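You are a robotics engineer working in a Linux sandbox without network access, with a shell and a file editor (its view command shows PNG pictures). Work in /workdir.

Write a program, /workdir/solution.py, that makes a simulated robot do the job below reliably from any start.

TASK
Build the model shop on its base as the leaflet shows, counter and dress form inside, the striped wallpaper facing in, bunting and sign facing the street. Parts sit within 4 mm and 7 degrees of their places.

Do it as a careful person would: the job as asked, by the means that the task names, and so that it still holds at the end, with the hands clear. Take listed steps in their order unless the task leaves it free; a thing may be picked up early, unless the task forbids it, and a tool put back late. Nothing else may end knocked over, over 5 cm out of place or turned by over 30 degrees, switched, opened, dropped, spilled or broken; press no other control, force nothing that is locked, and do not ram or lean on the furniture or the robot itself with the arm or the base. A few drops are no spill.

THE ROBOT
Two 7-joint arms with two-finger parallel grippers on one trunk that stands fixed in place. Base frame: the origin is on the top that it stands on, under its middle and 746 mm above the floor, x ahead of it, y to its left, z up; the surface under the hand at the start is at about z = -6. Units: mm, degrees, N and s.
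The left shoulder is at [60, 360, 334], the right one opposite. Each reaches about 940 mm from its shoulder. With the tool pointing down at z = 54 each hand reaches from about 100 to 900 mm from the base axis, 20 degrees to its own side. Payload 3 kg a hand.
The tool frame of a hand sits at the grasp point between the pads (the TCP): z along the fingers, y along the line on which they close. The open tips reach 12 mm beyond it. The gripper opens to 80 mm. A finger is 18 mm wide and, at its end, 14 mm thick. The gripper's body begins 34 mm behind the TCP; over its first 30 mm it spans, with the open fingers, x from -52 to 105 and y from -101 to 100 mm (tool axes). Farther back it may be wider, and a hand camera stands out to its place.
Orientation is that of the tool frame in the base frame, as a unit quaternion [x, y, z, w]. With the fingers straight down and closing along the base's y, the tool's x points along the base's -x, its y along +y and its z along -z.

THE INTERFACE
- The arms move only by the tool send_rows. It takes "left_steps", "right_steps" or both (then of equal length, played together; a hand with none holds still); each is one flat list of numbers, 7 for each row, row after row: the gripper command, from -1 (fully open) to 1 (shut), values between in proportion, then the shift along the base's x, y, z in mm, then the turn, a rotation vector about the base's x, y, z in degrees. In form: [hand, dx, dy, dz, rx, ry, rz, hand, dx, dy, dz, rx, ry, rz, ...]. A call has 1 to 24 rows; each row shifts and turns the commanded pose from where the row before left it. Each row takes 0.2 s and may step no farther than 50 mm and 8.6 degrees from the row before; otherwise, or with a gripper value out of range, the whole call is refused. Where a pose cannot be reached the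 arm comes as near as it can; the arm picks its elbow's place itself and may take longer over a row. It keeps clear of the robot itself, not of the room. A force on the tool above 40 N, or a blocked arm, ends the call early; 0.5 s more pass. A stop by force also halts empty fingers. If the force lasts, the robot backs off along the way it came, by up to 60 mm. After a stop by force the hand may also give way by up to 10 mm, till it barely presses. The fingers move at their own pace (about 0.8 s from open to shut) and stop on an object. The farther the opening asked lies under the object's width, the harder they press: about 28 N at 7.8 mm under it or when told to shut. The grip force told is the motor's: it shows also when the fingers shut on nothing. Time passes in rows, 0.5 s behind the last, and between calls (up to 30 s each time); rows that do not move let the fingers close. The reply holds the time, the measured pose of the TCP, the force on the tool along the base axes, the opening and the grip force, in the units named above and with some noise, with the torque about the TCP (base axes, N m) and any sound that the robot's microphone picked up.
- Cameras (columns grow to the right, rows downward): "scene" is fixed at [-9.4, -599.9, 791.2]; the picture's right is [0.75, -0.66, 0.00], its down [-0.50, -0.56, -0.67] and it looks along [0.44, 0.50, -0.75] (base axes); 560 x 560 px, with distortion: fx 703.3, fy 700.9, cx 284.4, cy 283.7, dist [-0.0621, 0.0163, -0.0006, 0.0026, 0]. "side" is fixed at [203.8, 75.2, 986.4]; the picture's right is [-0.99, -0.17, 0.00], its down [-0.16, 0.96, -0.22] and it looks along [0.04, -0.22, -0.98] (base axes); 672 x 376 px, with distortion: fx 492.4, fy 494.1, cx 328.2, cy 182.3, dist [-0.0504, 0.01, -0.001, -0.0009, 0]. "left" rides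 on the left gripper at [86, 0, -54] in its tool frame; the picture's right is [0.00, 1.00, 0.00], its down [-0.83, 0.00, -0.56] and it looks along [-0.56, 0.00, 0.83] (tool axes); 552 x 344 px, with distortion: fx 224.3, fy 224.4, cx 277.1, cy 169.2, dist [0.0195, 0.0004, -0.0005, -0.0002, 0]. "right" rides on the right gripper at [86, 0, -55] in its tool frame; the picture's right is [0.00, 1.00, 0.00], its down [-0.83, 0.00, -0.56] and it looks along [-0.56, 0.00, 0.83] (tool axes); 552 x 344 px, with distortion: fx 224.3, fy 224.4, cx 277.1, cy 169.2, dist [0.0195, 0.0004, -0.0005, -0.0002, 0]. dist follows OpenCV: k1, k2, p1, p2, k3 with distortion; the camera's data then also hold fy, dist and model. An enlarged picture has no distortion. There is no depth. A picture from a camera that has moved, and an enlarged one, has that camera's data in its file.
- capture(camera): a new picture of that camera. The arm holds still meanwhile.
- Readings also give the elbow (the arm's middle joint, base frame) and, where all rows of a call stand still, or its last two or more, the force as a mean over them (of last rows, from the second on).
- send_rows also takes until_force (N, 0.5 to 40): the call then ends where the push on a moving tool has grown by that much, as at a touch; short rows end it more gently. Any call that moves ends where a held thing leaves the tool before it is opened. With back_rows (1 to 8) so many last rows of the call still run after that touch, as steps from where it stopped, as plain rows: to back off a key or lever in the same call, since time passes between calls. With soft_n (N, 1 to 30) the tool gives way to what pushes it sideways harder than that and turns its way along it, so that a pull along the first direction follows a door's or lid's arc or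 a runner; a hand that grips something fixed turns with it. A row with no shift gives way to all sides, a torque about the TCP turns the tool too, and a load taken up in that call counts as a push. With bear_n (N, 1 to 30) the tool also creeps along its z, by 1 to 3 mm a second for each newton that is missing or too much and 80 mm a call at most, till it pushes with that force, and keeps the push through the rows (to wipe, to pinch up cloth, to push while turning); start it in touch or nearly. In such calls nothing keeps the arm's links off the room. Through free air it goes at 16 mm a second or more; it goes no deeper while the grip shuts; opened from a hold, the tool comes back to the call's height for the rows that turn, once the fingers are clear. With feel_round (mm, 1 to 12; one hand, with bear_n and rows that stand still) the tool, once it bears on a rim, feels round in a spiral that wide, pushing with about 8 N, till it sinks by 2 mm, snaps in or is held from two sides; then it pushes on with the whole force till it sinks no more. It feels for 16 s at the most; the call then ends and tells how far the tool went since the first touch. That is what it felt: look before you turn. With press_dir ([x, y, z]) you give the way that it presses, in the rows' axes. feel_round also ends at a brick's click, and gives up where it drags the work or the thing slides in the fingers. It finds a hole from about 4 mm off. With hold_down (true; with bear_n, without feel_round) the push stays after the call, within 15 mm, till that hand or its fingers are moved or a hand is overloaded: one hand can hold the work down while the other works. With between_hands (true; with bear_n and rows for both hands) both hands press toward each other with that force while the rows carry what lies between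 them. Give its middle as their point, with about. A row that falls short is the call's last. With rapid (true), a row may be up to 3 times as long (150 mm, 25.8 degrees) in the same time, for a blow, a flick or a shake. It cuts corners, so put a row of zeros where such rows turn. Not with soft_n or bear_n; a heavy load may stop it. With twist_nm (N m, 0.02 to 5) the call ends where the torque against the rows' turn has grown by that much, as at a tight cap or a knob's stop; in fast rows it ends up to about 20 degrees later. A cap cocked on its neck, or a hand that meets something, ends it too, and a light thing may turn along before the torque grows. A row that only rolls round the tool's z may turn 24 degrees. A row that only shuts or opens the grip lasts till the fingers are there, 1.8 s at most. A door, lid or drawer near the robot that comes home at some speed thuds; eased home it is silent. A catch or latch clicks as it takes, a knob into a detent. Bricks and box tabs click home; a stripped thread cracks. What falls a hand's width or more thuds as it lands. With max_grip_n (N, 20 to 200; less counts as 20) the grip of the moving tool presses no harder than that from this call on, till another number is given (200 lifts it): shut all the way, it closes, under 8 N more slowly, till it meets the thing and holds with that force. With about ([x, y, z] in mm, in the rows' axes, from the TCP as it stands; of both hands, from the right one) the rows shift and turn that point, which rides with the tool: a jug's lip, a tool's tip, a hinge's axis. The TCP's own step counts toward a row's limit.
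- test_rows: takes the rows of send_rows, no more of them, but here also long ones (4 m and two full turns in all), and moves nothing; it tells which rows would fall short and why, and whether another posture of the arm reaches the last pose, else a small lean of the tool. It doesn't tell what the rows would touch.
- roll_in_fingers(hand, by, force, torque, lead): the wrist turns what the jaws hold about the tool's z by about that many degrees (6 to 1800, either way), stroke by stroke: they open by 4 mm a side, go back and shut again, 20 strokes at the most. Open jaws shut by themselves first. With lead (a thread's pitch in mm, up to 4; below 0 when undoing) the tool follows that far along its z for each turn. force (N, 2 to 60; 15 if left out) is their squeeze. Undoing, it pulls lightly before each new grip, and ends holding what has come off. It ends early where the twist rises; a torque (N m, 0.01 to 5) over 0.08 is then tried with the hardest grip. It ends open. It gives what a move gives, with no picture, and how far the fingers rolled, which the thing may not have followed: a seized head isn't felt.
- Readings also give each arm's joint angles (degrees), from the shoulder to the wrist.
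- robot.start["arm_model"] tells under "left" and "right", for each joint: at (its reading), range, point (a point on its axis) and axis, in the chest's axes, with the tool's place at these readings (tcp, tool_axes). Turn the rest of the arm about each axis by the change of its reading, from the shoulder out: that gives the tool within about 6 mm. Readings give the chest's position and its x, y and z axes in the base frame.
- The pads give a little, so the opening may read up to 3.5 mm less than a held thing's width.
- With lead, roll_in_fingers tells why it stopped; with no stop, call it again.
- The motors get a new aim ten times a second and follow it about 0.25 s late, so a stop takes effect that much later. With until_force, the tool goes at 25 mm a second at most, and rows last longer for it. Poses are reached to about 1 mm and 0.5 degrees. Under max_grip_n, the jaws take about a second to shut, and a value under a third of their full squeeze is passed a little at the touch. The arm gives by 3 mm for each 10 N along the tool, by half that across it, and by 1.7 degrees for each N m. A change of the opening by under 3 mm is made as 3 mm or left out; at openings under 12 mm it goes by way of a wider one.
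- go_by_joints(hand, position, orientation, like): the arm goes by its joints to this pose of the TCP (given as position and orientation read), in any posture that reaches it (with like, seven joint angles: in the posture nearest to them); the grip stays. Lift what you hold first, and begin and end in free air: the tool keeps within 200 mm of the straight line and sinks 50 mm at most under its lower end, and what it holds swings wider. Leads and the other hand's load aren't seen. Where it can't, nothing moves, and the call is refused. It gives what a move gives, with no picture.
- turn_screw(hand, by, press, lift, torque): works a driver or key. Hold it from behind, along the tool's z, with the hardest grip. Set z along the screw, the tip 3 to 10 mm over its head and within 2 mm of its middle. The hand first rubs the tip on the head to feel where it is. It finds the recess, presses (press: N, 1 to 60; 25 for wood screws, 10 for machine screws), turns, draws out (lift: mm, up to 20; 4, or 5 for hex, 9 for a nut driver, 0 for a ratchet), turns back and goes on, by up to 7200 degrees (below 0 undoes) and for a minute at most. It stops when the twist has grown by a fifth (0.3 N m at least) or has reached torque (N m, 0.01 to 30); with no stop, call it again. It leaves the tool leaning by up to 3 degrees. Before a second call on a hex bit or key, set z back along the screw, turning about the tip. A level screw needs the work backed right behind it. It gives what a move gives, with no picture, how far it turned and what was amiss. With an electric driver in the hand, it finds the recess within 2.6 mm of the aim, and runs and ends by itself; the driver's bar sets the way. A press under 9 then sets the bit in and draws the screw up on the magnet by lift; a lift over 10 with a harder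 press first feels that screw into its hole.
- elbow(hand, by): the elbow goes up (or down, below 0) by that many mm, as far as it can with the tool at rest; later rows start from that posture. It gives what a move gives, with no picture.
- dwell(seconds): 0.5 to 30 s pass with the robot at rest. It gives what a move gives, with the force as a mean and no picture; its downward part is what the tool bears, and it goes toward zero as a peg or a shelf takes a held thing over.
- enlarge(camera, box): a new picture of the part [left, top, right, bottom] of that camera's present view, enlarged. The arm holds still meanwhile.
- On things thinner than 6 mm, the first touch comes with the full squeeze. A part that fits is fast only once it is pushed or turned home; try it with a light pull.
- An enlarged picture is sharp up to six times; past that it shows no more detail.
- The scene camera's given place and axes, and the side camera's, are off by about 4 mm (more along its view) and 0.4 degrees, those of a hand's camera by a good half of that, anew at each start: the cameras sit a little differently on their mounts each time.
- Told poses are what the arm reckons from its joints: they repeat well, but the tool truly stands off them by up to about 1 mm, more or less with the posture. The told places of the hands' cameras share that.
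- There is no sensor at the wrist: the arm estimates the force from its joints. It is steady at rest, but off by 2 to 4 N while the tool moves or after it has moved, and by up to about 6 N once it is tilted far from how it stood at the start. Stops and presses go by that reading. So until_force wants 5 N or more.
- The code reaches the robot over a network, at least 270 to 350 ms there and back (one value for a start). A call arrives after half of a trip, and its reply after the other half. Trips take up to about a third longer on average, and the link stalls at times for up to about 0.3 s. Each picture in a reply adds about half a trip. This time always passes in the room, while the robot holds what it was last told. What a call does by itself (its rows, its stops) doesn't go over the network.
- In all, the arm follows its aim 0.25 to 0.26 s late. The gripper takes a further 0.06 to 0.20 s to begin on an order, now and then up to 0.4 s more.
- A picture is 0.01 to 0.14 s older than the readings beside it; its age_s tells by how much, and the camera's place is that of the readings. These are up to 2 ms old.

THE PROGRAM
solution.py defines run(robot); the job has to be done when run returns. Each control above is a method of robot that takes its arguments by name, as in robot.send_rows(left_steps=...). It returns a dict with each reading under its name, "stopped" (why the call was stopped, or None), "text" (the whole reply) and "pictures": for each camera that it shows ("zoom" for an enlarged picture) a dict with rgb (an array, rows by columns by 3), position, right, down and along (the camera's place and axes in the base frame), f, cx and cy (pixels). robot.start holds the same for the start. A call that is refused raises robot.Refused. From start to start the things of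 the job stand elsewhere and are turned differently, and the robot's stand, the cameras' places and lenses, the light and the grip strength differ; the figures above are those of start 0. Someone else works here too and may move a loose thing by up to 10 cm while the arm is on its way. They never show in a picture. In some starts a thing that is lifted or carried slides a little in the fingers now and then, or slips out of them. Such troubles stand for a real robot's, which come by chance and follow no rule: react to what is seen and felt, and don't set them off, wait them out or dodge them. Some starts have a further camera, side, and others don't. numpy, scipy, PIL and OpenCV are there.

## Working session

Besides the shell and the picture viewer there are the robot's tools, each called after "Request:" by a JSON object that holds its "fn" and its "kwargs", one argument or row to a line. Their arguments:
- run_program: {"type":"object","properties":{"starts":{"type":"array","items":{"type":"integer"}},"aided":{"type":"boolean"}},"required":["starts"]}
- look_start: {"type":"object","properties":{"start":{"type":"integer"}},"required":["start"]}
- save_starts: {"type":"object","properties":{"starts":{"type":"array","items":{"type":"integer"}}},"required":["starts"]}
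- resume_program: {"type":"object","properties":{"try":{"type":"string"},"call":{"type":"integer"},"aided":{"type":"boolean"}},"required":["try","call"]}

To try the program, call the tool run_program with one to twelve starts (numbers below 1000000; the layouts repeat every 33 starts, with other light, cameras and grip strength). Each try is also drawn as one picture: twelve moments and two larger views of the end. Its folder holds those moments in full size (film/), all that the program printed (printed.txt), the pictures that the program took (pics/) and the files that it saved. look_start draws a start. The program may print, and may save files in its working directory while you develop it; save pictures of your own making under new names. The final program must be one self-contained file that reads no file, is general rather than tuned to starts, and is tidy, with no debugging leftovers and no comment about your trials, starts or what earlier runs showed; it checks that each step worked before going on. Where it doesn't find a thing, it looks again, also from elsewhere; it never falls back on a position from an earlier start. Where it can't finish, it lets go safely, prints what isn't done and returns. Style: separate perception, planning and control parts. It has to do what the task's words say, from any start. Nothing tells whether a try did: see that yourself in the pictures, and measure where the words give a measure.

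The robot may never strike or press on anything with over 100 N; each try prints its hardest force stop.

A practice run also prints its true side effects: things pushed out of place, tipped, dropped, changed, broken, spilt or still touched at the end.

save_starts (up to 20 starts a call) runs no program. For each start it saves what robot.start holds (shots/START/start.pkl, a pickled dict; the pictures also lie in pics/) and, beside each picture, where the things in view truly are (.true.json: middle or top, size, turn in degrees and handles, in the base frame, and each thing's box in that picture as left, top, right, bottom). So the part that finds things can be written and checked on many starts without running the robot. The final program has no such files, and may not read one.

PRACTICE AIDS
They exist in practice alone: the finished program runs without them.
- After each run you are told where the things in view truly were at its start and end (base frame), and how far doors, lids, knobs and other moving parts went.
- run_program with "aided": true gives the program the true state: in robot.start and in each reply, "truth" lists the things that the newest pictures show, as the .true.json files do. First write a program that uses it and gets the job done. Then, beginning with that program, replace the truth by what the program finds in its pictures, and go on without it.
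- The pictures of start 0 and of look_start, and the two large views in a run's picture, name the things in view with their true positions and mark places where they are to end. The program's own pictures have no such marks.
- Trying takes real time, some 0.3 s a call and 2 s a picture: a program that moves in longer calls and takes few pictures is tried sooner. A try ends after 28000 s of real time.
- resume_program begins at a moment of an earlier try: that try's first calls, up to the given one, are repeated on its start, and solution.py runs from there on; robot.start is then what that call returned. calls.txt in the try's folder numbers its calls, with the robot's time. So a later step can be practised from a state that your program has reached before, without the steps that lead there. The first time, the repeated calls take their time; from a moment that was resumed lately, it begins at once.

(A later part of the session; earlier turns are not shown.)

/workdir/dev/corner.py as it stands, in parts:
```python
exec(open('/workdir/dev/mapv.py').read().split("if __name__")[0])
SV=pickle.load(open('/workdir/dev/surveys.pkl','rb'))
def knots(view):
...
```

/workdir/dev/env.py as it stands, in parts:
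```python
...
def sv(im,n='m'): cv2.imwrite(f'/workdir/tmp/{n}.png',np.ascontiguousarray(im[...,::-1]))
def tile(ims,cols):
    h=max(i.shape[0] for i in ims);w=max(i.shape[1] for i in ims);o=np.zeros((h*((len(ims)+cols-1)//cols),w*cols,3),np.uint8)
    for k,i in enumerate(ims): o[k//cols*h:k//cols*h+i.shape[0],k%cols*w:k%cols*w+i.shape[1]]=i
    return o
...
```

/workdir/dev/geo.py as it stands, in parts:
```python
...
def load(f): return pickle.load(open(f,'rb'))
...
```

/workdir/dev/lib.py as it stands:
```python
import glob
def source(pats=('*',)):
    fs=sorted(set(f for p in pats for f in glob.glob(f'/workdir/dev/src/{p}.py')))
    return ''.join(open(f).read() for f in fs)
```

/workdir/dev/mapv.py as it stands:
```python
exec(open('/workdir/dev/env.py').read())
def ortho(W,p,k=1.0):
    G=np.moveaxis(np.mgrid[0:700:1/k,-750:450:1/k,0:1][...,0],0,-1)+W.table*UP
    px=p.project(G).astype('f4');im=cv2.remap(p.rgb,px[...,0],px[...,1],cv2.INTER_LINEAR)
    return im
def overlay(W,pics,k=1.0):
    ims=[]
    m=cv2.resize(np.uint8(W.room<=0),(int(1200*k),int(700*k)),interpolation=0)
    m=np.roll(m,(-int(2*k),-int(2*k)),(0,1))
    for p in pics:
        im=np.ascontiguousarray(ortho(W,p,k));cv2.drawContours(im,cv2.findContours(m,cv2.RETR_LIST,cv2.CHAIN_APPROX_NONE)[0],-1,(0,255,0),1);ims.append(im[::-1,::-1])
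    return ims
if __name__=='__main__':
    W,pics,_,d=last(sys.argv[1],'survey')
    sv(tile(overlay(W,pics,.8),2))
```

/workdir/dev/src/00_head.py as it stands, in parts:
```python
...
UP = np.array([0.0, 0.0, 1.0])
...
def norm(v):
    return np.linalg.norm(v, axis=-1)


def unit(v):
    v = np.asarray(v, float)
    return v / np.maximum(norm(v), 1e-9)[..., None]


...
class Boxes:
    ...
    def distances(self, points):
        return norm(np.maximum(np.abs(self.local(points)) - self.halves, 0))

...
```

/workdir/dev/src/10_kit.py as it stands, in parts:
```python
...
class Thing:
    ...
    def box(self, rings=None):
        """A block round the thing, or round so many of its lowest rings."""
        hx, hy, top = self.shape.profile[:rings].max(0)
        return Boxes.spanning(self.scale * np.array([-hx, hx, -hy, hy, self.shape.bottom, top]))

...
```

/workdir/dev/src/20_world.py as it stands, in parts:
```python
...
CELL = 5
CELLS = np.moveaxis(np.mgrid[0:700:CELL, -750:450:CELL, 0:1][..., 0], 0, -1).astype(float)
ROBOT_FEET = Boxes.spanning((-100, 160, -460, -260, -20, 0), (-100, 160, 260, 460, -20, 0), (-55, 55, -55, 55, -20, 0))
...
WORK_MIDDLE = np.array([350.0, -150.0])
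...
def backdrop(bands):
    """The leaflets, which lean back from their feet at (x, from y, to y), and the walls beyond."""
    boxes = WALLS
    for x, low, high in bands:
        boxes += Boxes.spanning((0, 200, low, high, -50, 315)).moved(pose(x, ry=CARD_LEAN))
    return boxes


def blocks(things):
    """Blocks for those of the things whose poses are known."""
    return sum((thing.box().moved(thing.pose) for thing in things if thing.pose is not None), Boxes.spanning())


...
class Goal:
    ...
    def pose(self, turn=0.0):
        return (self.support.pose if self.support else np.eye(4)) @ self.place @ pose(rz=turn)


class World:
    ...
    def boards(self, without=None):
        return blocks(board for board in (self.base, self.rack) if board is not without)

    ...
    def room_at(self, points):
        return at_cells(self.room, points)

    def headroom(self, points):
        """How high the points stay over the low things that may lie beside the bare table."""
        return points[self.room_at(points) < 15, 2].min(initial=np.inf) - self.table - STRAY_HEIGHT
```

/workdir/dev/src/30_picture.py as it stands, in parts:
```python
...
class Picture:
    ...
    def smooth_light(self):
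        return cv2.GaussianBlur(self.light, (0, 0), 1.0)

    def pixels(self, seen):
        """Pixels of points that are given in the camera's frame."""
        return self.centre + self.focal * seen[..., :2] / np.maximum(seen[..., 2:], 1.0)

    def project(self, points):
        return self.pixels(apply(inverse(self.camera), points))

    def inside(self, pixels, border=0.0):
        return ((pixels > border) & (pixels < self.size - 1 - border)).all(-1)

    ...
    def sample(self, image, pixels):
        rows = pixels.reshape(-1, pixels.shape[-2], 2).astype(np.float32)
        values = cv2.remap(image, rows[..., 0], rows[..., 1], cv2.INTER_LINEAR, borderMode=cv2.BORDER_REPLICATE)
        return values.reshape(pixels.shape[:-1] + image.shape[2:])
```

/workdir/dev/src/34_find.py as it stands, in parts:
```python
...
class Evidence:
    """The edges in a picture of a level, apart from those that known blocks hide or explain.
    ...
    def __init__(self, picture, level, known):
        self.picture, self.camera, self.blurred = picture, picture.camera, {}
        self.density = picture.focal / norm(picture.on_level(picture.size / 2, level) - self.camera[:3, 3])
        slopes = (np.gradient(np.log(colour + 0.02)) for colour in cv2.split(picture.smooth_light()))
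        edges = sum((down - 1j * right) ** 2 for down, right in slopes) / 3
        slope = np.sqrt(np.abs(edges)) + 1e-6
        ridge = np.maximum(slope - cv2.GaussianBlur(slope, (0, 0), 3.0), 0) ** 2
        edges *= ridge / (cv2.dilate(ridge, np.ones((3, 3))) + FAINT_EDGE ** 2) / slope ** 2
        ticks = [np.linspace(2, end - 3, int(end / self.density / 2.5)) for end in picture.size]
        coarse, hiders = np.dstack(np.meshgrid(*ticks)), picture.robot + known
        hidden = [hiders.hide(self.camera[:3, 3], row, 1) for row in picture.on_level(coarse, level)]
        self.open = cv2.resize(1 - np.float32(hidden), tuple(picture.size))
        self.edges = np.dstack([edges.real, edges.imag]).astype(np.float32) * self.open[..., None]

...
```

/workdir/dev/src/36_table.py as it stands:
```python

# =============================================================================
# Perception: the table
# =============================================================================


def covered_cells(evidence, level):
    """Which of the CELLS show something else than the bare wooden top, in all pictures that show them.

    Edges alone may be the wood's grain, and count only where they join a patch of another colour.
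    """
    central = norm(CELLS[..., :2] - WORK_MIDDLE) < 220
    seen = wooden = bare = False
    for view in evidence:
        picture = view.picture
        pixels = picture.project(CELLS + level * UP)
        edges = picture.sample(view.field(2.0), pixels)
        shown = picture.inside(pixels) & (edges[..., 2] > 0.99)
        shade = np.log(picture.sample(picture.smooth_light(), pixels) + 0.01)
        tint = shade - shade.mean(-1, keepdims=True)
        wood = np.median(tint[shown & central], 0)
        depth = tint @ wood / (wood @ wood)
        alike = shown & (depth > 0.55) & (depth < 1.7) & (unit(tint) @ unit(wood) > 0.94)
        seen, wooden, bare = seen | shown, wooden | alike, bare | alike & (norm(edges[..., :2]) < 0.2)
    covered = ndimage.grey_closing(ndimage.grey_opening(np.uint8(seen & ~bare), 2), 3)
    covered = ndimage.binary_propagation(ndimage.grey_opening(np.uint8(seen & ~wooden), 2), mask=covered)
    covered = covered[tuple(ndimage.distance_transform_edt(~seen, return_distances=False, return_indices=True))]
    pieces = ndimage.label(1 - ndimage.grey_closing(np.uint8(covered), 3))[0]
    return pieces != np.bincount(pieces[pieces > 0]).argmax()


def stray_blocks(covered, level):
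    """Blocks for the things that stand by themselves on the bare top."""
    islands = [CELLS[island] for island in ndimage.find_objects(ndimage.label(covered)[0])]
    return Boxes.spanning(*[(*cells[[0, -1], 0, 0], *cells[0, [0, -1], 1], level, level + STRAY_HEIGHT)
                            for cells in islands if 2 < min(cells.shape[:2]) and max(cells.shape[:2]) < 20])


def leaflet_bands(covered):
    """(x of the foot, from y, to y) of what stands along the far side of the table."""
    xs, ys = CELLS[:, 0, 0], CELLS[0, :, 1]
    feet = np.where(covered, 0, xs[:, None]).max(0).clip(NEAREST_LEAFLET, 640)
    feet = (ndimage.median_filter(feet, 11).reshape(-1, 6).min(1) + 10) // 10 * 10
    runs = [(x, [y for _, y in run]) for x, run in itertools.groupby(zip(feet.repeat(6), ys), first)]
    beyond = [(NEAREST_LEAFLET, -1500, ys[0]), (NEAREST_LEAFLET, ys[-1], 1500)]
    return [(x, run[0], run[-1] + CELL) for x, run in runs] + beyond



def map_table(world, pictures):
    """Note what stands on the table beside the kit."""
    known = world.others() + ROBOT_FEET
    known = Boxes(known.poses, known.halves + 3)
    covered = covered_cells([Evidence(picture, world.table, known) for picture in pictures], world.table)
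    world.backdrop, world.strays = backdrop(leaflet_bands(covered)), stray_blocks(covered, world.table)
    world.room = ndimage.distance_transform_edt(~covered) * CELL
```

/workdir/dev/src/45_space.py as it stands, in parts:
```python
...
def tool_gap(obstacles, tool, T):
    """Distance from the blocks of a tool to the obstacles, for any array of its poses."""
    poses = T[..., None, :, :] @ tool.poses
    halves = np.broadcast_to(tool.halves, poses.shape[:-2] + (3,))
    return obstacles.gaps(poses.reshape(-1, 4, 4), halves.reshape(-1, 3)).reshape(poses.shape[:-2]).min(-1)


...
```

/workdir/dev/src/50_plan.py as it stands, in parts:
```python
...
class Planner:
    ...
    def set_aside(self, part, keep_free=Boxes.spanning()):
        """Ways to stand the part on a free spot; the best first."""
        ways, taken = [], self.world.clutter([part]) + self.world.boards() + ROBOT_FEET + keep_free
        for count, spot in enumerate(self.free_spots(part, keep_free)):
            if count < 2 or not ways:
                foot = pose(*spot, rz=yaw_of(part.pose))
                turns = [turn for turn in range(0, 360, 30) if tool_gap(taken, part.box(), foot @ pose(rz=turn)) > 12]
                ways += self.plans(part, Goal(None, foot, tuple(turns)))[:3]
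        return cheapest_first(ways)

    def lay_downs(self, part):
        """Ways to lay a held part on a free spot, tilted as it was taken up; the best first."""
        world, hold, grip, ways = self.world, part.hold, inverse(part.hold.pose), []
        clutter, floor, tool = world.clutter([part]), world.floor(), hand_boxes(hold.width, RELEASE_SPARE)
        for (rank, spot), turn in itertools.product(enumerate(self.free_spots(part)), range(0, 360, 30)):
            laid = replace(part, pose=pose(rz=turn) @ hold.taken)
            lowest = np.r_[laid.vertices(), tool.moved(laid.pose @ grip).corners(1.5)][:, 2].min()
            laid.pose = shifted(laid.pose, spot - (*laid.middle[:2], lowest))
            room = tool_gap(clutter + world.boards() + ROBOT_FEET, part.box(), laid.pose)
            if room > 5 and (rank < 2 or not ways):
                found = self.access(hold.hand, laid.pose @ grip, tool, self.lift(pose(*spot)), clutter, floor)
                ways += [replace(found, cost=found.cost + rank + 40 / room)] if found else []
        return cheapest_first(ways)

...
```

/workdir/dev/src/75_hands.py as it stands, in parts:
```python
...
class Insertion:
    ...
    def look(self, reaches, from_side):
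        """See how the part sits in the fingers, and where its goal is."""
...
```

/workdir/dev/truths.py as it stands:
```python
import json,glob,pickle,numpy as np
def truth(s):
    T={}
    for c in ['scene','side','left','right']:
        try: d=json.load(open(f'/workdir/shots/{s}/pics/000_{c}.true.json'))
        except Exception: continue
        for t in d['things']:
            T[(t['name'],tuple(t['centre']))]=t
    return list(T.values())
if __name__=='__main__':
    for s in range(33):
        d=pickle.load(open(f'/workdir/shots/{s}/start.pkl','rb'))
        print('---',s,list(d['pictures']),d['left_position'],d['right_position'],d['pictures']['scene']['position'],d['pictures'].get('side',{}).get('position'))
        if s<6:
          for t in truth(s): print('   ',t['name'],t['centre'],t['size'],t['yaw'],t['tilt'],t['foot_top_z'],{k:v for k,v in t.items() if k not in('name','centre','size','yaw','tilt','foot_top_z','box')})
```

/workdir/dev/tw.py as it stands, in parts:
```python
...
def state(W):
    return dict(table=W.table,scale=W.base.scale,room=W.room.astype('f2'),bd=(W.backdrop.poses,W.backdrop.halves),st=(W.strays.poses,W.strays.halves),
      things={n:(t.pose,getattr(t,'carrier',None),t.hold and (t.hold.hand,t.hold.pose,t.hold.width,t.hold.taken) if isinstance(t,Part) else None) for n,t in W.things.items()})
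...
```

View /workdir/tmp/m.png

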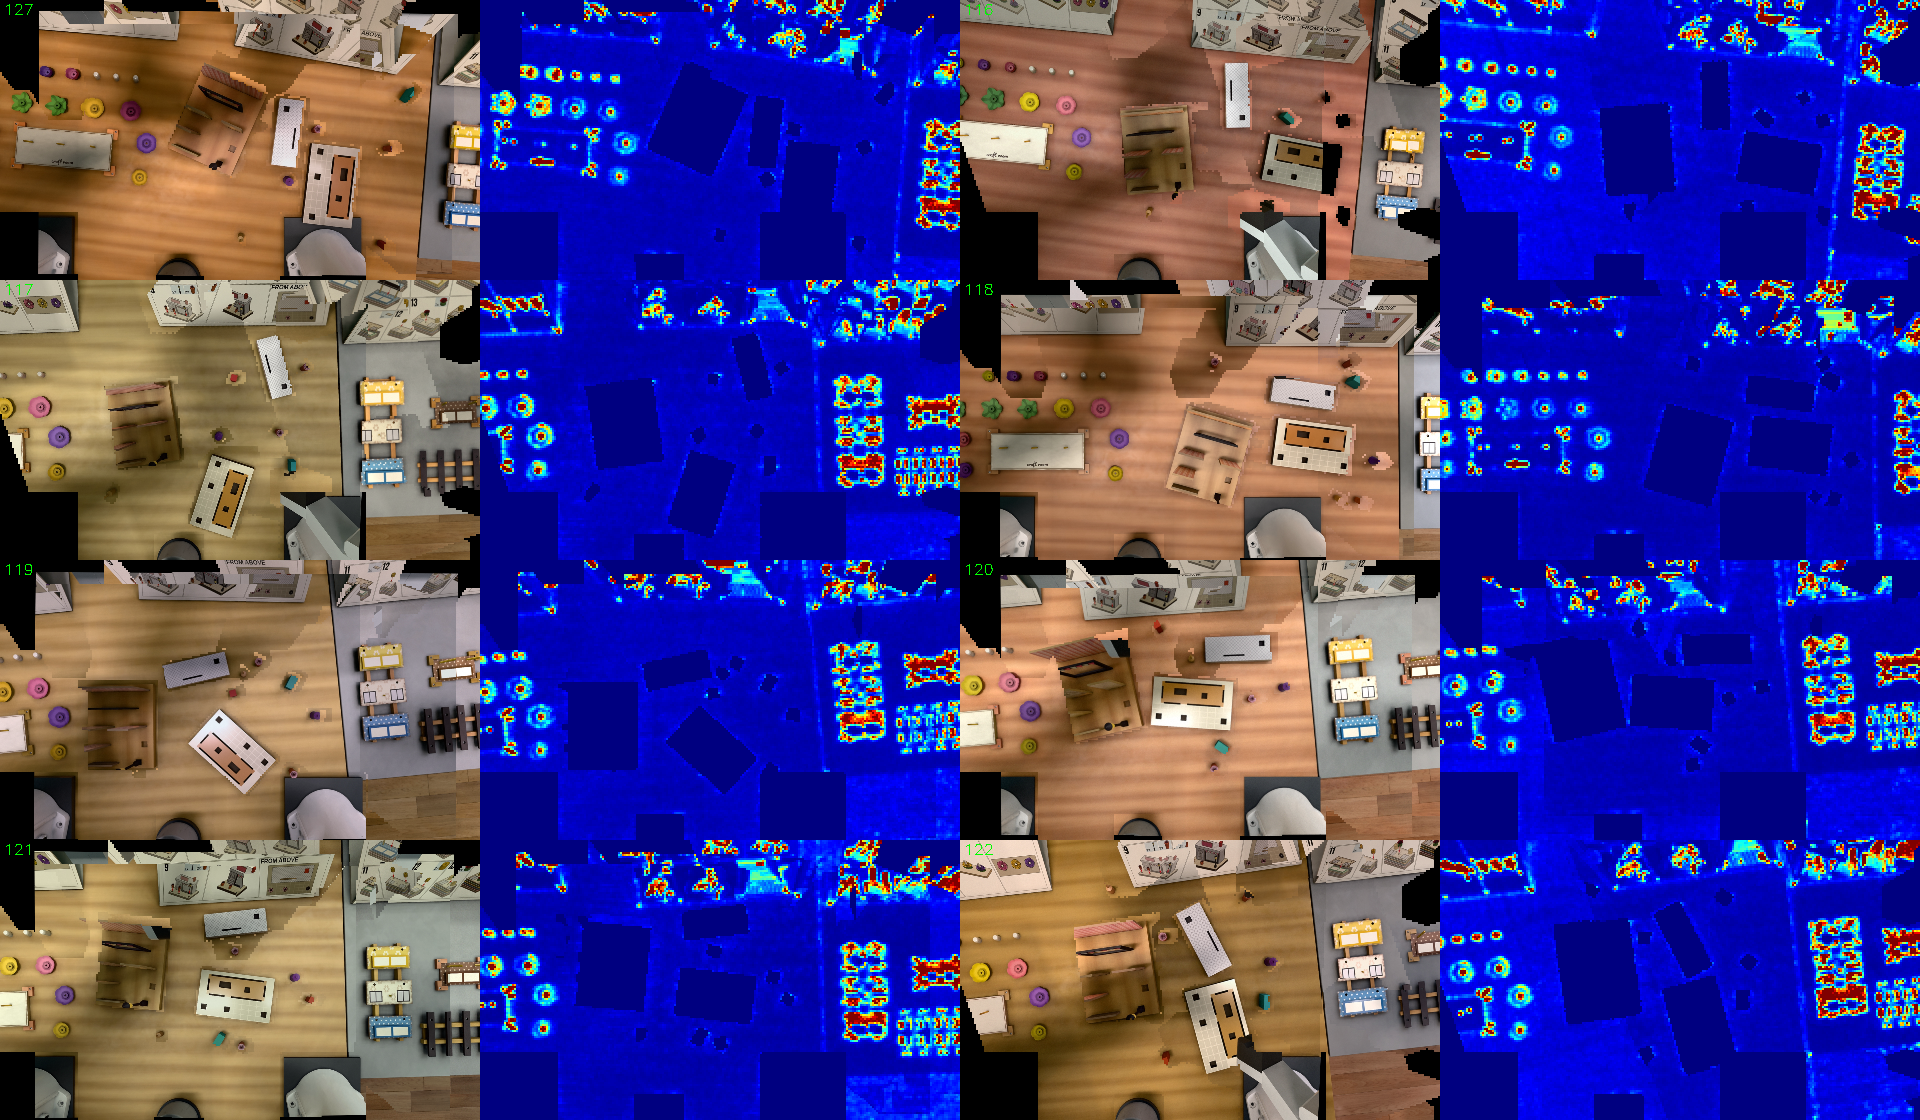

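```bash
cd /workdir && cp -r dev/src dev/src_bak51 && python3 - <<'E'
import re
f='dev/src/36_table.py';s=open(f).read()
old=s[s.index('def covered_cells'):s.index('def stray_blocks')]
new='''def knottiness(view):
    """For each pixel, by what share the light changes over a mm in the direction in which it changes least."""
    slopes = [down - 1j * right for down, right in view.picture.slopes()]
    directed, total = sum(slope ** 2 for slope in slopes), sum(np.abs(slope) ** 2 for slope in slopes)
    field = np.dstack([directed.real, directed.imag, total]).astype(np.float32) * view.open[..., None] / 3
    field = cv2.GaussianBlur(field, (0, 0), 3 * view.density)
    return np.sqrt(np.maximum(field[..., 2] - norm(field[..., :2]), 0)) * view.density


def covered_cells(evidence, level):
    """Which of the CELLS show something else than the bare wooden top, in all pictures that show them.

    Straight edges may be the wood's grain, and count only where they join a patch of another colour.
    """
    central = norm(CELLS[..., :2] - WORK_MIDDLE) < 220
    seen = wooden = bare = False
    knots = np.inf
    for view in evidence:
        picture = view.picture
        pixels = picture.project(CELLS + level * UP)
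        edges = picture.sample(view.field(2.0), pixels)
        shown = picture.inside(pixels) & (edges[..., 2] > 0.99)
        shade = np.log(picture.sample(picture.smooth_light(), pixels) + 0.01)
        tint = shade - shade.mean(-1, keepdims=True)
        wood = np.median(tint[shown & central], 0)
        depth = tint @ wood / (wood @ wood)
        alike = shown & (depth > 0.55) & (depth < 1.7) & (unit(tint) @ unit(wood) > 0.94)
        seen, wooden, bare = seen | shown, wooden | alike, bare | alike & (norm(edges[..., :2]) < 0.2)
        knotty = picture.sample(knottiness(view), picture.project(CELLS + (level + 5) * UP))
        knots = np.minimum(knots, np.where(shown, knotty - np.median(knotty[shown & central]), np.inf))
    covered = ndimage.grey_closing(ndimage.grey_opening(np.uint8(seen & ~bare), 2), 3)
    covered = ndimage.binary_propagation(ndimage.grey_opening(np.uint8(seen & ~wooden), 2), mask=covered)
    covered = covered[tuple(ndimage.distance_transform_edt(~seen, return_distances=False, return_indices=True))]
    covered |= ndimage.binary_dilation(seen & (knots > 3 * KNOT), iterations=4, mask=seen & (knots > KNOT))
    pieces = ndimage.label(1 - ndimage.grey_closing(np.uint8(covered), 3))[0]
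    return pieces != np.bincount(pieces[pieces > 0]).argmax()


'''
s=s.replace(old,new).replace('''# =============================================================================


def knottiness''','''# =============================================================================

KNOT = 0.028


def knottiness''').replace('+ beyond\n\n\n\n','+ beyond\n\n\n')
open(f,'w').write(s)
f='dev/src/30_picture.py';s=open(f).read()
s=s.replace('''    def pixels(self, seen):''','''    def slopes(self):
        """For each colour, by what share the light grows from row to row and from column to column."""
        return (np.gradient(np.log(colour + 0.02)) for colour in cv2.split(self.smooth_light()))

    def pixels(self, seen):''')
open(f,'w').write(s)
f='dev/src/34_find.py';s=open(f).read()
s=s.replace('''        slopes = (np.gradient(np.log(colour + 0.02)) for colour in cv2.split(picture.smooth_light()))
        edges = sum((down - 1j * right) ** 2 for down, right in slopes) / 3''','''        edges = sum((down - 1j * right) ** 2 for down, right in picture.slopes()) / 3''')
open(f,'w').write(s)
E
cat > dev/mapall.py <<'E'
exec(open('/workdir/dev/mapv.py').read().split("if __name__")[0])
SV=pickle.load(open('/workdir/dev/surveys.pkl','rb'))
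os.makedirs('/workdir/tmp/maps',exist_ok=True)
for n in (list(map(int,sys.argv[2:])) or sorted(SV)[int(sys.argv[1])::2]):
    W,pics,_,d=look('/workdir/'+SV[n]);old=W.room<=0;ob=W.backdrop;os_=len(W.strays.poses)
    map_table(W,pics);new=W.room<=0
    pickle.dump(state(W),open(f'/workdir/tmp/maps/{n}.pkl','wb'))
    im=ortho(W,pics[1],.4)
    for p in (pics[0],pics[2],pics[-1]):
        o=ortho(W,p,.4);m=im.max(-1)==0;im[m]=o[m]
    im=np.ascontiguousarray(im)
    for M,c in((old,(0,0,255)),(new,(0,255,0))):
        cv2.drawContours(im,cv2.findContours(cv2.resize(np.uint8(M),(480,280),interpolation=0),cv2.RETR_LIST,cv2.CHAIN_APPROX_NONE)[0],-1,c,1)
    a=np.ascontiguousarray(im[::-1,::-1]);cv2.putText(a,str(n),(3,14),0,.5,(255,0,255),1);cv2.imwrite(f'/workdir/tmp/maps/{n}.png',a[...,::-1])
    added=CELLS[new&~old]+(W.table+5)*UP
    near=[(t.name,round(float(blocks([t]).distances(added).min()))) for t in W.things.values() if not getattr(t,'carrier',None)]
    print(n,'strays',os_,len(W.strays.poses),'added',len(added),[x for x in near if x[1]<30],flush=True)
E
(python3 dev/mapall.py 0 > tmp/ma0.txt & python3 dev/mapall.py 1 > tmp/ma1.txt; wait); sort -n tmp/ma0.txt tmp/ma1.txt
```

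```text
0 strays 4 5 added 202 []
8 strays 3 4 added 214 []
10 strays 7 4 added 465 [('dress form', 25)]
11 strays 3 3 added 349 []
12 strays 9 4 added 219 []
13 strays 4 6 added 330 []
14 strays 8 5 added 237 []
15 strays 2 1 added 272 []
16 strays 8 8 added 345 []
17 strays 7 4 added 383 []
18 strays 4 4 added 267 []
19 strays 7 11 added 315 []
21 strays 6 6 added 140 []
22 strays 6 4 added 235 []
23 strays 6 6 added 285 []
24 strays 6 4 added 297 []
25 strays 6 4 added 296 [('counter', 28)]
26 strays 7 6 added 243 []
27 strays 8 7 added 207 [('rack', 17)]
28 strays 10 9 added 547 []
29 strays 5 3 added 306 [('left pot', 18)]
30 strays 3 6 added 306 [('rack', 18)]
31 strays 4 4 added 285 [('rack', 0)]
32 strays 4 4 added 350 []
66 strays 7 6 added 233 []
67 strays 5 7 added 691 [('roof', 11), ('chimney', 6)]
68 strays 7 4 added 215 []
69 strays 7 4 added 358 [('stand', 29)]
70 strays 4 2 added 310 []
71 strays 8 1 added 313 [('base', 7), ('rack', 0)]
72 strays 6 5 added 382 [('dress form', 28)]
73 strays 6 6 added 234 []
74 strays 7 4 added 284 [('roof', 5)]
81 strays 4 5 added 223 []
82 strays 9 8 added 318 []
83 strays 4 5 added 448 [('middle pot', 20)]
85 strays 6 12 added 570 []
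86 strays 5 2 added 448 []
106 strays 7 5 added 184 []
107 strays 6 4 added 275 []
108 strays 4 5 added 294 []
109 strays 5 6 added 632 []
110 strays 8 3 added 597 []
111 strays 4 3 added 232 []
112 strays 4 7 added 218 []
113 strays 6 8 added 317 [('roof', 21)]
114 strays 6 4 added 223 [('left pot', 11)]
115 strays 4 3 added 282 []
116 strays 4 6 added 248 [('dress form', 15)]
117 strays 4 4 added 466 []
118 strays 10 10 added 364 []
119 strays 5 4 added 196 []
120 strays 5 4 added 221 []
121 strays 3 2 added 276 [('roof', 3)]
122 strays 2 4 added 402 [('rack', 15)]
123 strays 5 3 added 383 []
124 strays 5 7 added 191 [('base', 6)]
125 strays 7 6 added 238 []
126 strays 7 5 added 203 []
127 strays 4 8 added 799 []
```

```bash
cd /workdir && python3 - <<'E'
exec(open('dev/env.py').read())
sv(tile([cv2.imread(f'tmp/maps/{n}.png')[...,::-1] for n in (27,29,30,31,67,71,74,83,114,116,121,122,124,127,109,110)],4))
E
```

```text
(no output)
```

View /workdir/tmp/m.png

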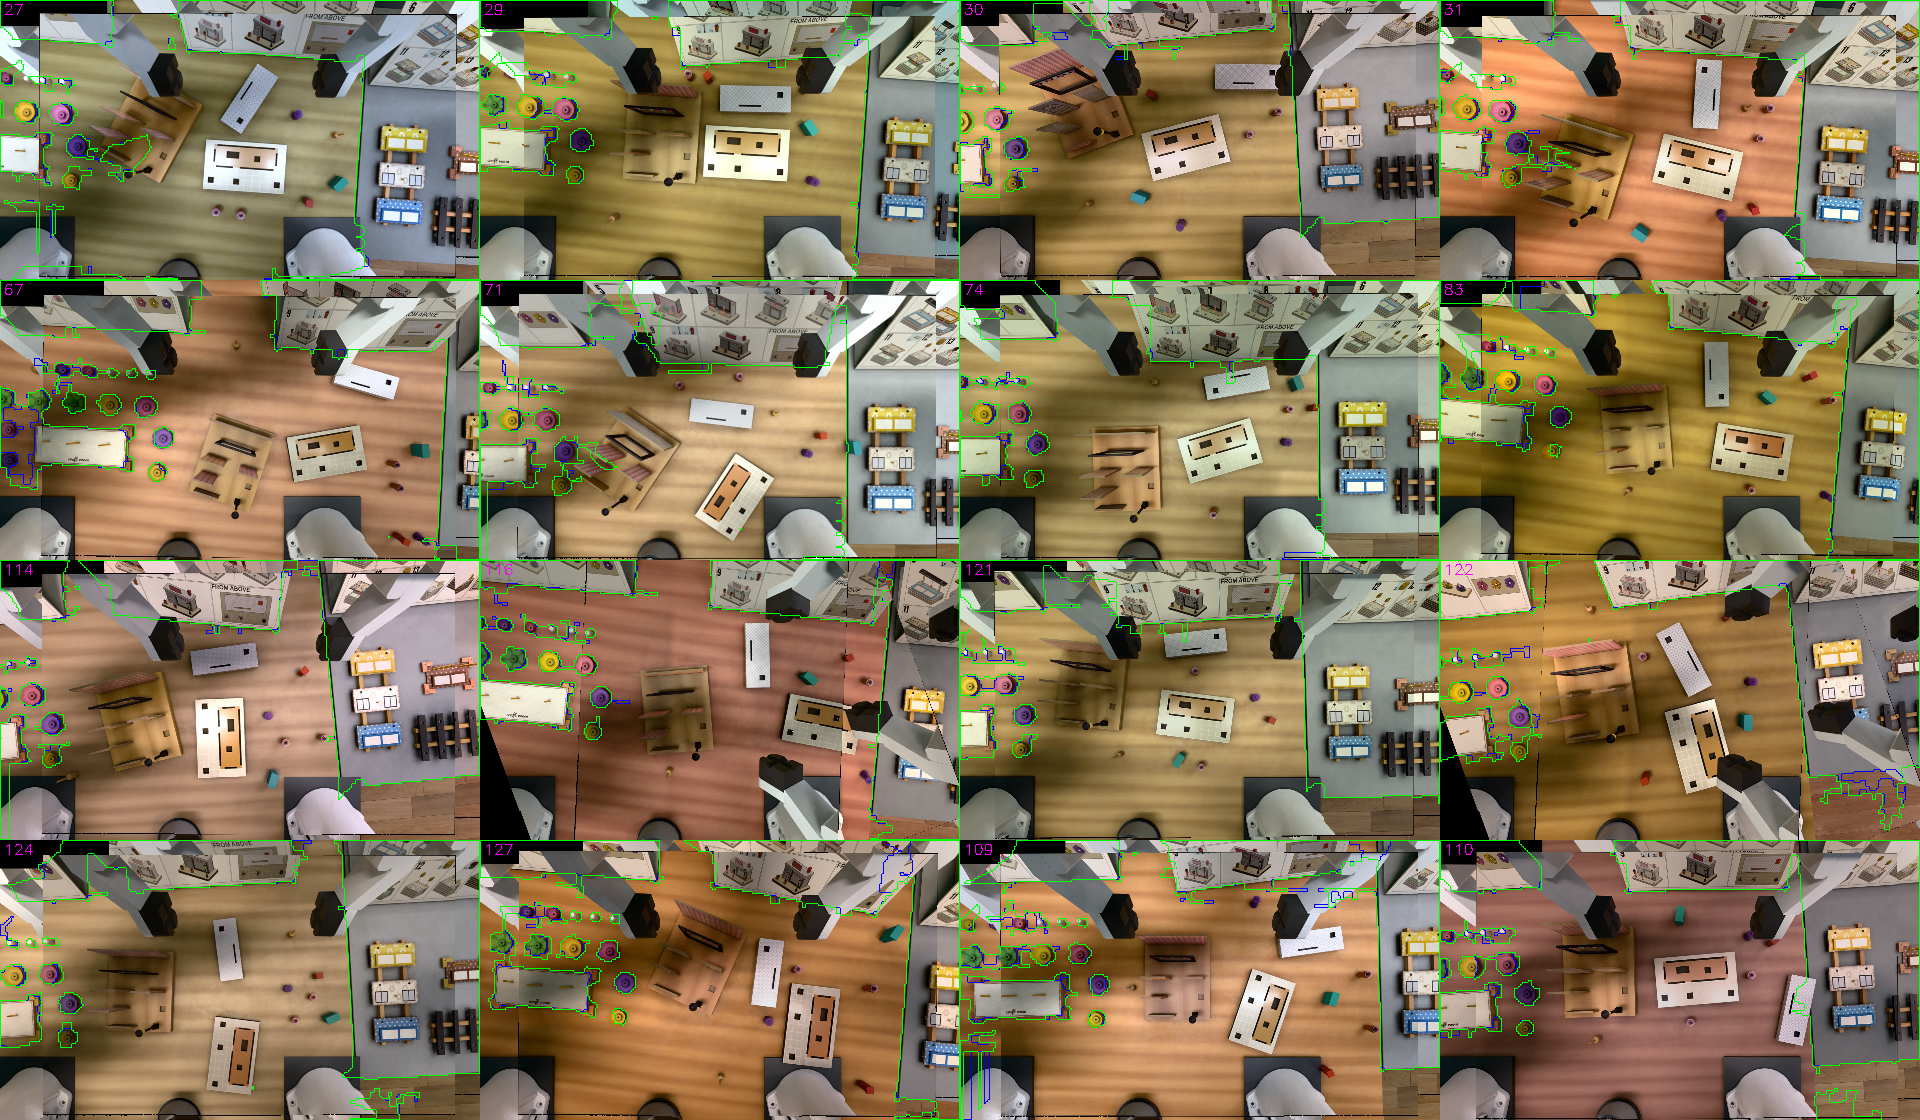

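```bash
cd /workdir && cp dev/src_bak51/36_table.py dev/src/36_table.py && python3 - <<'E'
f='dev/src/36_table.py';s=open(f).read()
s=s.replace('''# =============================================================================


def covered_cells''','''# =============================================================================

CENTRAL = norm(CELLS[..., :2] - WORK_MIDDLE) < 220
KNOT = 0.028


def covered_cells''').replace('''    central = norm(CELLS[..., :2] - WORK_MIDDLE) < 220
''','').replace('shown & central','shown & CENTRAL')
s=s.replace('''def stray_blocks''','''def knottiness(view):
    """For each pixel, by what share the light changes over a mm, in the direction in which it changes least."""
    slopes = [down - 1j * right for down, right in view.picture.slopes()]
    directed, total = sum(slope ** 2 for slope in slopes), sum(np.abs(slope) ** 2 for slope in slopes)
    field = np.dstack([directed.real, directed.imag, total]).astype(np.float32) * view.open[..., None] / 3
    field = cv2.GaussianBlur(field, (0, 0), 3 * view.density)
    return np.sqrt(np.maximum(field[..., 2] - norm(field[..., :2]), 0)) * np.float32(view.density)


def knotted_cells(evidence, level):
    """Which of the CELLS show edges in all directions, as small things do even if they have the wood's colour."""
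    knots = np.inf
    for view in evidence:
        picture = view.picture
        pixels = picture.project(CELLS + (level + 5) * UP)
        shown = picture.inside(pixels) & (picture.sample(view.open, pixels) > 0.99)
        knotty = picture.sample(knottiness(view), pixels)
        knots = np.minimum(knots, np.where(shown, knotty - np.median(knotty[shown & CENTRAL]), np.inf))
    knots[np.isinf(knots)] = 0
    return ndimage.binary_fill_holes(ndimage.binary_dilation(knots > 3 * KNOT, iterations=5, mask=knots > KNOT))


def stray_blocks''')
old=s[s.index('    covered = covered_cells([Evidence'):]
s=s.replace(old,'''    evidence = [Evidence(picture, world.table, known) for picture in pictures]
    covered = covered_cells(evidence, world.table)
    knotted = ndimage.grey_opening(np.uint8(knotted_cells(evidence, world.table) & ~covered), 2) > 0
    world.backdrop = backdrop(leaflet_bands(covered))
    world.strays = stray_blocks(covered, world.table) + stray_blocks(knotted, world.table)
    world.room = ndimage.distance_transform_edt(~covered & ~knotted) * CELL

''').replace('+ beyond\n\n\n\n','+ beyond\n\n\n')
open(f,'w').write(s)

f='dev/src/20_world.py';s=open(f).read()
s=s.replace('''    def headroom(self''','''    def room_round(self, thing):
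        """The bare table round a thing as a whole."""
        corners = thing.corners()
        return self.room_at(np.linspace(corners[:, None], corners[None], 13)).min()

    def headroom(self''')
open(f,'w').write(s)
f='dev/src/50_plan.py';s=open(f).read()
o='''                turns = [turn for turn in range(0, 360, 30) if tool_gap(taken, part.box(), foot @ pose(rz=turn)) > 12]
'''
assert o in s
s=s.replace(o,'''                stood = {turn: replace(part, pose=foot @ pose(rz=turn)) for turn in range(0, 360, 30)}
                turns = [turn for turn, twin in stood.items()
                         if min(tool_gap(taken, part.box(), twin.pose), self.world.room_round(twin)) > 12]
''')
o='''            room = tool_gap(clutter + world.boards() + ROBOT_FEET, part.box(), laid.pose)
'''
assert o in s
s=s.replace(o,'''            room = min(tool_gap(clutter + world.boards() + ROBOT_FEET, part.box(), laid.pose), world.room_round(laid))
''')
open(f,'w').write(s)
E
(python3 dev/mapall.py 0 > tmp/ma0.txt & python3 dev/mapall.py 1 > tmp/ma1.txt; wait); sort -n tmp/ma0.txt tmp/ma1.txt | awk '{printf "%s | ", $0}'; python3 - <<'E'
exec(open('dev/env.py').read())
sv(tile([cv2.imread(f'tmp/maps/{n}.png')[...,::-1] for n in (27,29,30,31,67,71,74,83,114,116,121,122,124,127,109,110)],4))
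E
```

```text
0 strays 4 5 added 108 [] | 8 strays 3 7 added 115 [] | 10 strays 7 14 added 248 [('dress form', 25)] | 11 strays 3 4 added 192 [] | 12 strays 9 8 added 86 [] | 13 strays 4 9 added 259 [] | 14 strays 8 13 added 147 [] | 15 strays 2 3 added 189 [] | 16 strays 8 14 added 221 [] | 17 strays 7 13 added 256 [] | 18 strays 4 9 added 166 [] | 19 strays 7 15 added 228 [] | 21 strays 6 9 added 80 [] | 22 strays 6 10 added 167 [] | 23 strays 6 10 added 193 [] | 24 strays 6 10 added 181 [] | 25 strays 6 8 added 221 [('counter', 28)] | 26 strays 7 8 added 142 [] | 27 strays 8 11 added 103 [('rack', 17)] | 28 strays 10 16 added 426 [] | 29 strays 5 10 added 206 [('left pot', 18)] | 30 strays 3 11 added 239 [] | 31 strays 4 10 added 212 [('rack', 0)] | 32 strays 4 9 added 240 [] | 66 strays 7 7 added 109 [] | 67 strays 5 14 added 256 [('roof', 11)] | 68 strays 7 11 added 146 [] | 69 strays 7 13 added 245 [('stand', 29)] | 70 strays 4 11 added 171 [] | 71 strays 8 9 added 234 [('rack', 0)] | 72 strays 6 16 added 274 [] | 73 strays 6 13 added 158 [] | 74 strays 7 11 added 183 [('roof', 5)] | 81 strays 4 7 added 157 [] | 82 strays 9 15 added 193 [] | 83 strays 4 11 added 311 [('middle pot', 20)] | 85 strays 6 17 added 282 [] | 86 strays 5 10 added 351 [] | 106 strays 7 11 added 108 [] | 107 strays 6 9 added 196 [] | 108 strays 4 7 added 156 [] | 109 strays 5 10 added 477 [] | 110 strays 8 12 added 495 [] | 111 strays 4 9 added 142 [] | 112 strays 4 8 added 128 [] | 113 strays 6 11 added 223 [('roof', 21)] | 114 strays 6 9 added 135 [('left pot', 11)] | 115 strays 4 12 added 174 [] | 116 strays 4 7 added 153 [] | 117 strays 4 6 added 335 [] | 118 strays 10 15 added 248 [] | 119 strays 5 10 added 122 [] | 120 strays 5 12 added 157 [] | 121 strays 3 8 added 166 [('roof', 3)]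 | 122 strays 2 6 added 340 [] | 123 strays 5 7 added 192 [] | 124 strays 5 10 added 141 [] | 125 strays 7 15 added 150 [] | 126 strays 7 11 added 112 [] | 127 strays 4 11 added 701 [] | 
```

View /workdir/tmp/m.png

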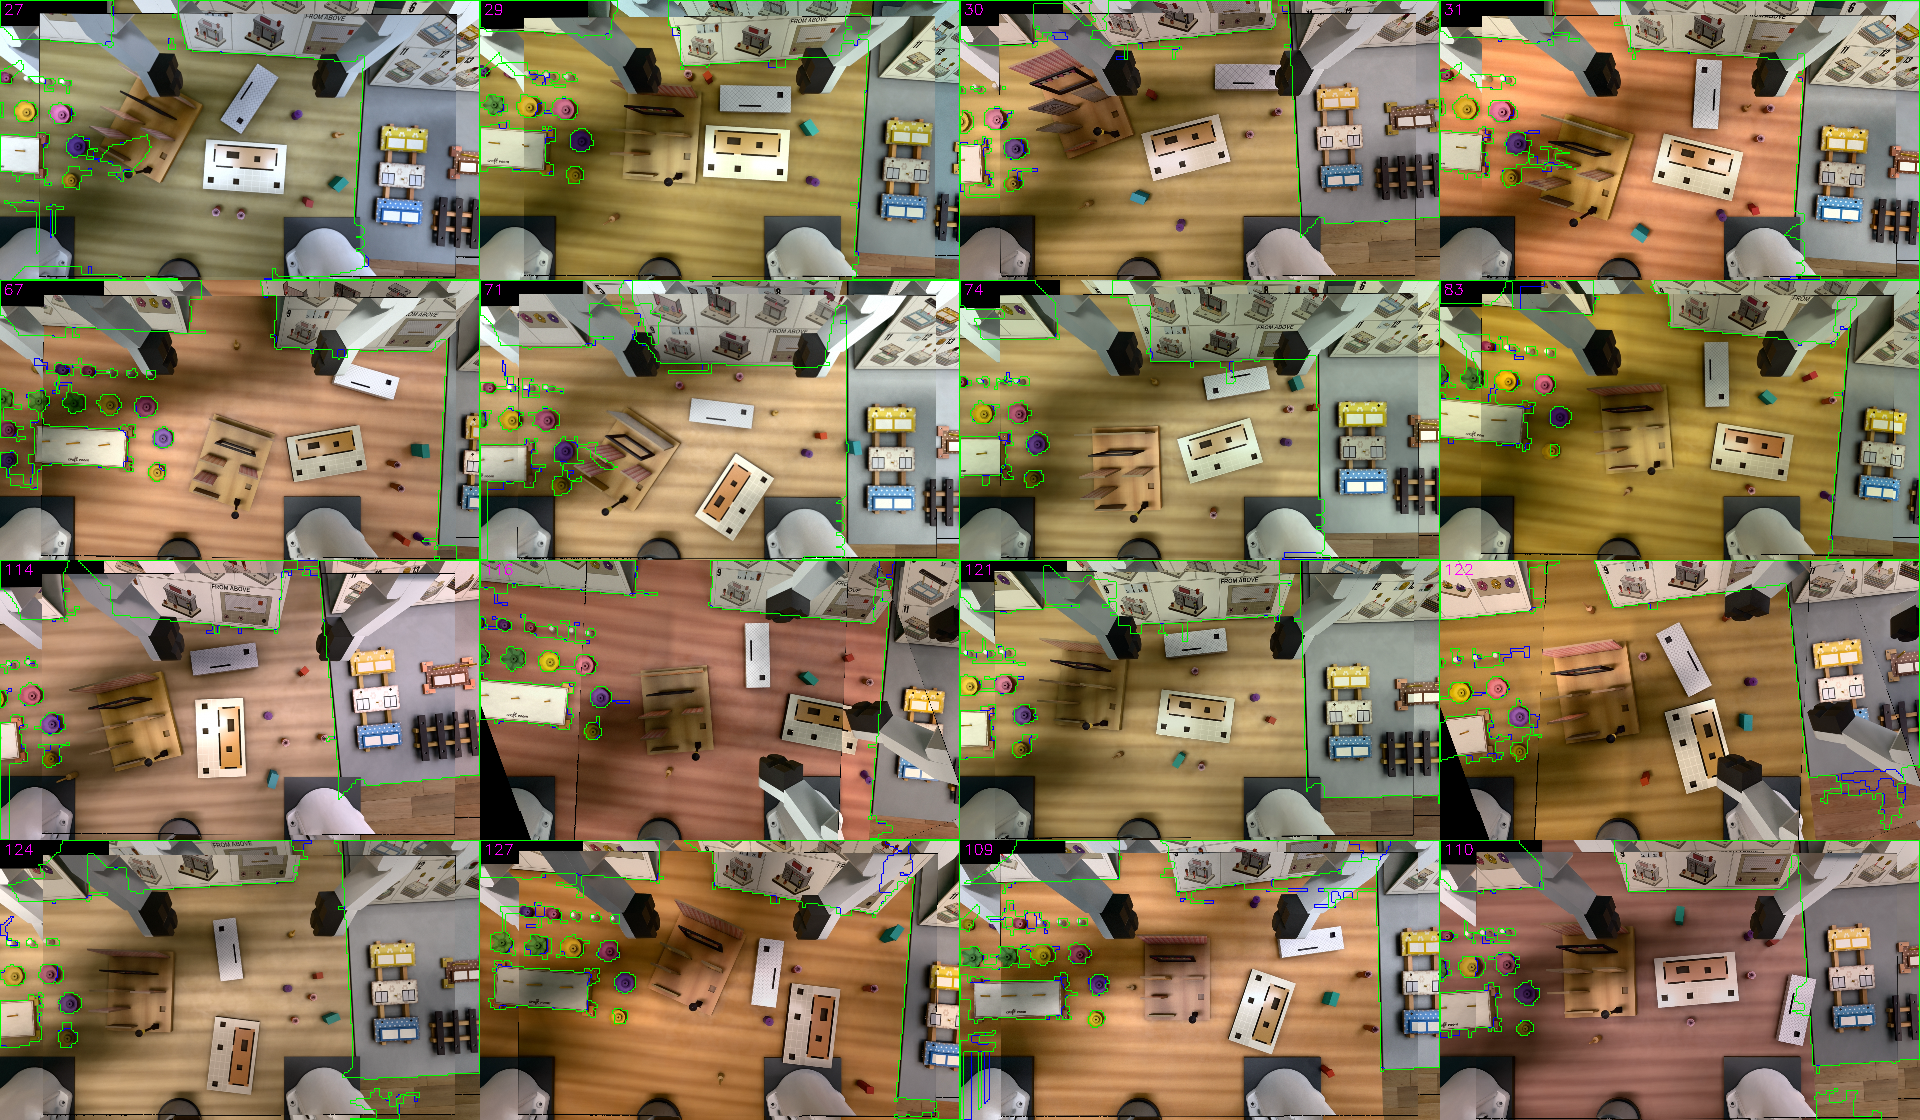

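```bash
cd /workdir && ls runs/051_start127/pics | head -5; python3 - <<'E'
import glob,json
last=None
for f in sorted(glob.glob('runs/051_start127/pics/*.true.json')):
    T=json.load(open(f))
    T=T if isinstance(T,list) else T.get('things',T)
    for t in T:
        if t['name']=='street lamp':
            k=(t['centre'],t.get('tilt'))
            if k!=last: print(f,k)
            last=k
E
grep -n '====' runs/051_start127/log.txt | cut -c1-100; awk '$1>=1483 && $1<=1680' runs/051_start127/log.txt | cut -c1-200
```

```text
000_left.json
000_left.png
000_right.json
000_right.png
000_scene.json
20:   179 ==== counter right 6.019 lean 22.0 to base
41:   265 ==== dress form left 1.357 lean 0.0 to None
59:   340 ==== roof left 4.568 lean -22.0 to None
77:   425 ==== roof left 0.621 lean -21.782 to None
89:   464 ==== roof left 2.579 lean 12.0 to None
107:   553 ==== roof left 0.578 lean 12.424 to None
120:   594 ==== roof left 3.08 lean 12.0 to None
138:   677 ==== roof left 0.602 lean 11.866 to None
150:   719 ==== roof left 2.872 lean -12.0 to None
167:   788 ==== slide base [ 25. 150.] -15.0
176:   882 ==== stand left 1.787 lean 12.0 to base
195:   950 ==== dress form left 1.671 lean 0.0 to stand
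210:   996 ==== long wall left 1.749 lean 0.0 to base
229:  1052 ==== left wall left 2.494 lean 0.0 to base
248:  1110 ==== right wall left 1.566 lean 12.0 to base
267:  1169 ==== window left 1.749 lean 0.0 to base
282:  1216 ==== gate left 0.856 lean 0.0 to base
325:  1285 ==== roof left 3.747 lean -12.0 to base
340:  1330 ==== chimney right 9.641 lean -50.0 to None
358:  1394 ==== chimney left 1.627 lean 12.0 to roof
375:  1443 ==== sign left 1.416 lean 0.0 to roof
392:  1483 ==== lamp left 0.787 lean 0.0 to base
402:  1560 ==== rescue lamp left 9.756 16.905 [ 0.  0. 86.]
408:  1609 ==== lamp left 0.337 lean -0.265 to base
433:  1676 ==== left pot right 4.18 lean 30.0 to base
448:  1729 ==== middle pot right 4.855 lean 30.0 to base
  1483   fit 210_roof 0.97/72 [-0.36  0.42  0.19 -0.   -0.    0.05] true-est [ 0.1  0.1 -0.4] tilt 0
  1483   fit 211_sign 0.98/46 [-0.15 -0.22  0.1  -0.07 -0.04 -0.08] true-est [ 0.8 -0.2 -0.4] tilt 0
  1483 confirm sign 0.979
  1483 ==== lamp left 0.787 lean 0.0 to base
  1488   fit 212_rack 0.93/150 [-0.41  0.15 -0.07  0.   -0.03  0.01] true-est [1.  0.2 0.3] tilt 0
  1491   fit 213_rack 0.90/150 [ 0.5  -0.12  0.04  0.01 -0.01 -0.01] true-est [0.5 0.3 0.2] tilt 0
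  1494   fit 214_rack 0.86/159 [-0.48 -0.02  0.01  0.03 -0.04 -0.06] true-est [1.  0.3 0.3] tilt 0
  1498 shut 0.0 16.294 [-0.8 -1.3  1.5]
  1500 TROUBLE the lamp is not where it was
  1524   saved 7 wide
  1548 GO off 6.017 None [ 27.   5.  31. 138.  -4.  38. -54.] [20.8, 4.9, 37.3, 137.7, -5.0, 38.6, -53.2]
  1560   saved 8 close
  1560 examined lamp 1.066 11.205 [0.4 0.1 0.3] tilt 11
  1560 ==== rescue lamp left 9.756 16.905 [ 0.  0. 86.]
  1596   fit 215_lamp 0.77/95 [ 0.88  0.06  2.1  -0.    0.03  2.21] true-est [-0.6 -0.3 -1.8] tilt 11
  1599   fit 216_lamp 0.70/198 [-0.28 -0.38  1.24  0.01  0.06  0.75] true-est [-0.4  0.  -0.9] tilt 11
  1602   fit 217_lamp 0.71/213 [-0.41 -0.52  0.41  0.    0.03  0.54] true-est [ 0.1  0.4 -0.1] tilt 11
  1606 shut 14.0 16.905 [-1.6 -1.3  2.4]
  1606 lift
  1609 ==== lamp left 0.337 lean -0.265 to base
  1611 SAG 77.034 90.457
  1611   fit 218_lamp 0.91/110 [-1.88  0.12  1.21  0.06 -0.69  0.  ] true-est [-0.5 -1.2 -1.1] tilt 0
  1611   fit 219_base 0.97/158 [ 0.18  0.16 -0.22  0.02  0.04  0.1 ] true-est [-0.1  0.3  0.5] tilt 0
  1621   fit 220_lamp 0.79/108 [-0.92  0.05  0.83 -0.11 -0.18 -0.  ] true-est [-0.8 -1.7 -2.7] tilt 1 !!! tool [-1.9 -0.2  2.7]
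  1621   fit 221_base 0.95/189 [-0.01 -0.23 -0.05  0.01 -0.   -0.01] true-est [-0.1  0.5  0.3] tilt 0
  1626   REPLY send_rows ['stopped in row 5 (left hand): the fo']
  1626 pushed 0 6.0 11.607 [0.3  1.06]
  1627   fit 222_lamp 0.79/109 [-0.29 -0.05  0.24  0.03 -0.22  0.  ] true-est [-0.9 -2.5 -2. ] tilt 1 !!! tool [-2.7 -0.   2. ]
  1627   fit 223_base 0.95/180 [-0.18 -0.07 -0.02  0.01  0.03 -0.01] true-est [0.1 0.6 0.3] tilt 0
  1636   REPLY send_rows ['stopped in row 23 (left hand): the f']
  1636 pushed 1 6.0 11.761 [-0.36  0.3 ]
  1638   fit 224_lamp 0.78/108 [-0.1   0.04  0.1  -0.16  0.02 -0.  ] true-est [-0.6 -1.9 -3.2] tilt 1 !!! tool [-2.1  0.   3.1]
  1638   fit 225_base 0.96/180 [ 0.3  -0.05  0.03  0.03  0.05  0.03] true-est [-0.2  0.6  0.2] tilt 0
  1647   aligned [-0.17  0.23  0.16 -0.03  0.07  0.01] 0.941
  1653   aligned [-0.14  0.44  0.17  0.    0.02  0.02] 0.921
  1653   fit 226_lamp 0.71/333 [ 2.6  -0.04 -2.43  0.08  0.7  -0.    0.2   0.35  0.6  -0.14  0.16  0.36] true-est [ 0.2  0.1 -0.7] tilt 1
  1653   fit 227_lamp 0.71/333 [ 2.6  -0.04 -2.43  0.08  0.7  -0.    0.2   0.35  0.6  -0.14  0.16  0.36] true-est [ 0.2  0.1 -0.7] tilt 1
  1653   fit 228_lamp 0.71/333 [ 2.6  -0.04 -2.43  0.08  0.7  -0.    0.2   0.35  0.6  -0.14  0.16  0.36] true-est [ 0.2  0.1 -0.7] tilt 1
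  1653 inspected 0.753 [-0.47 -1.56 -2.39] [ 0.63 -0.31 -0.  ]
  1670   REPLY send_rows ['stopped in row 7 (left hand): the fo']
  1670 pushed 2 6.0 0.16 [-0.24  0.32]
  1676   fit 229_base 0.98/130 [ 0.2   0.07 -0.15  0.    0.02 -0.14] true-est [ 0.6 -0.4  0.4] tilt 0
  1676   fit 230_lamp 0.85/94 [ 0.03 -0.22  1.94  0.48 -0.06  0.  ] true-est [-0.1 -0.4 -2.2] tilt 0
  1676 confirm lamp 0.845
  1676 ==== left pot right 4.18 lean 30.0 to base
```

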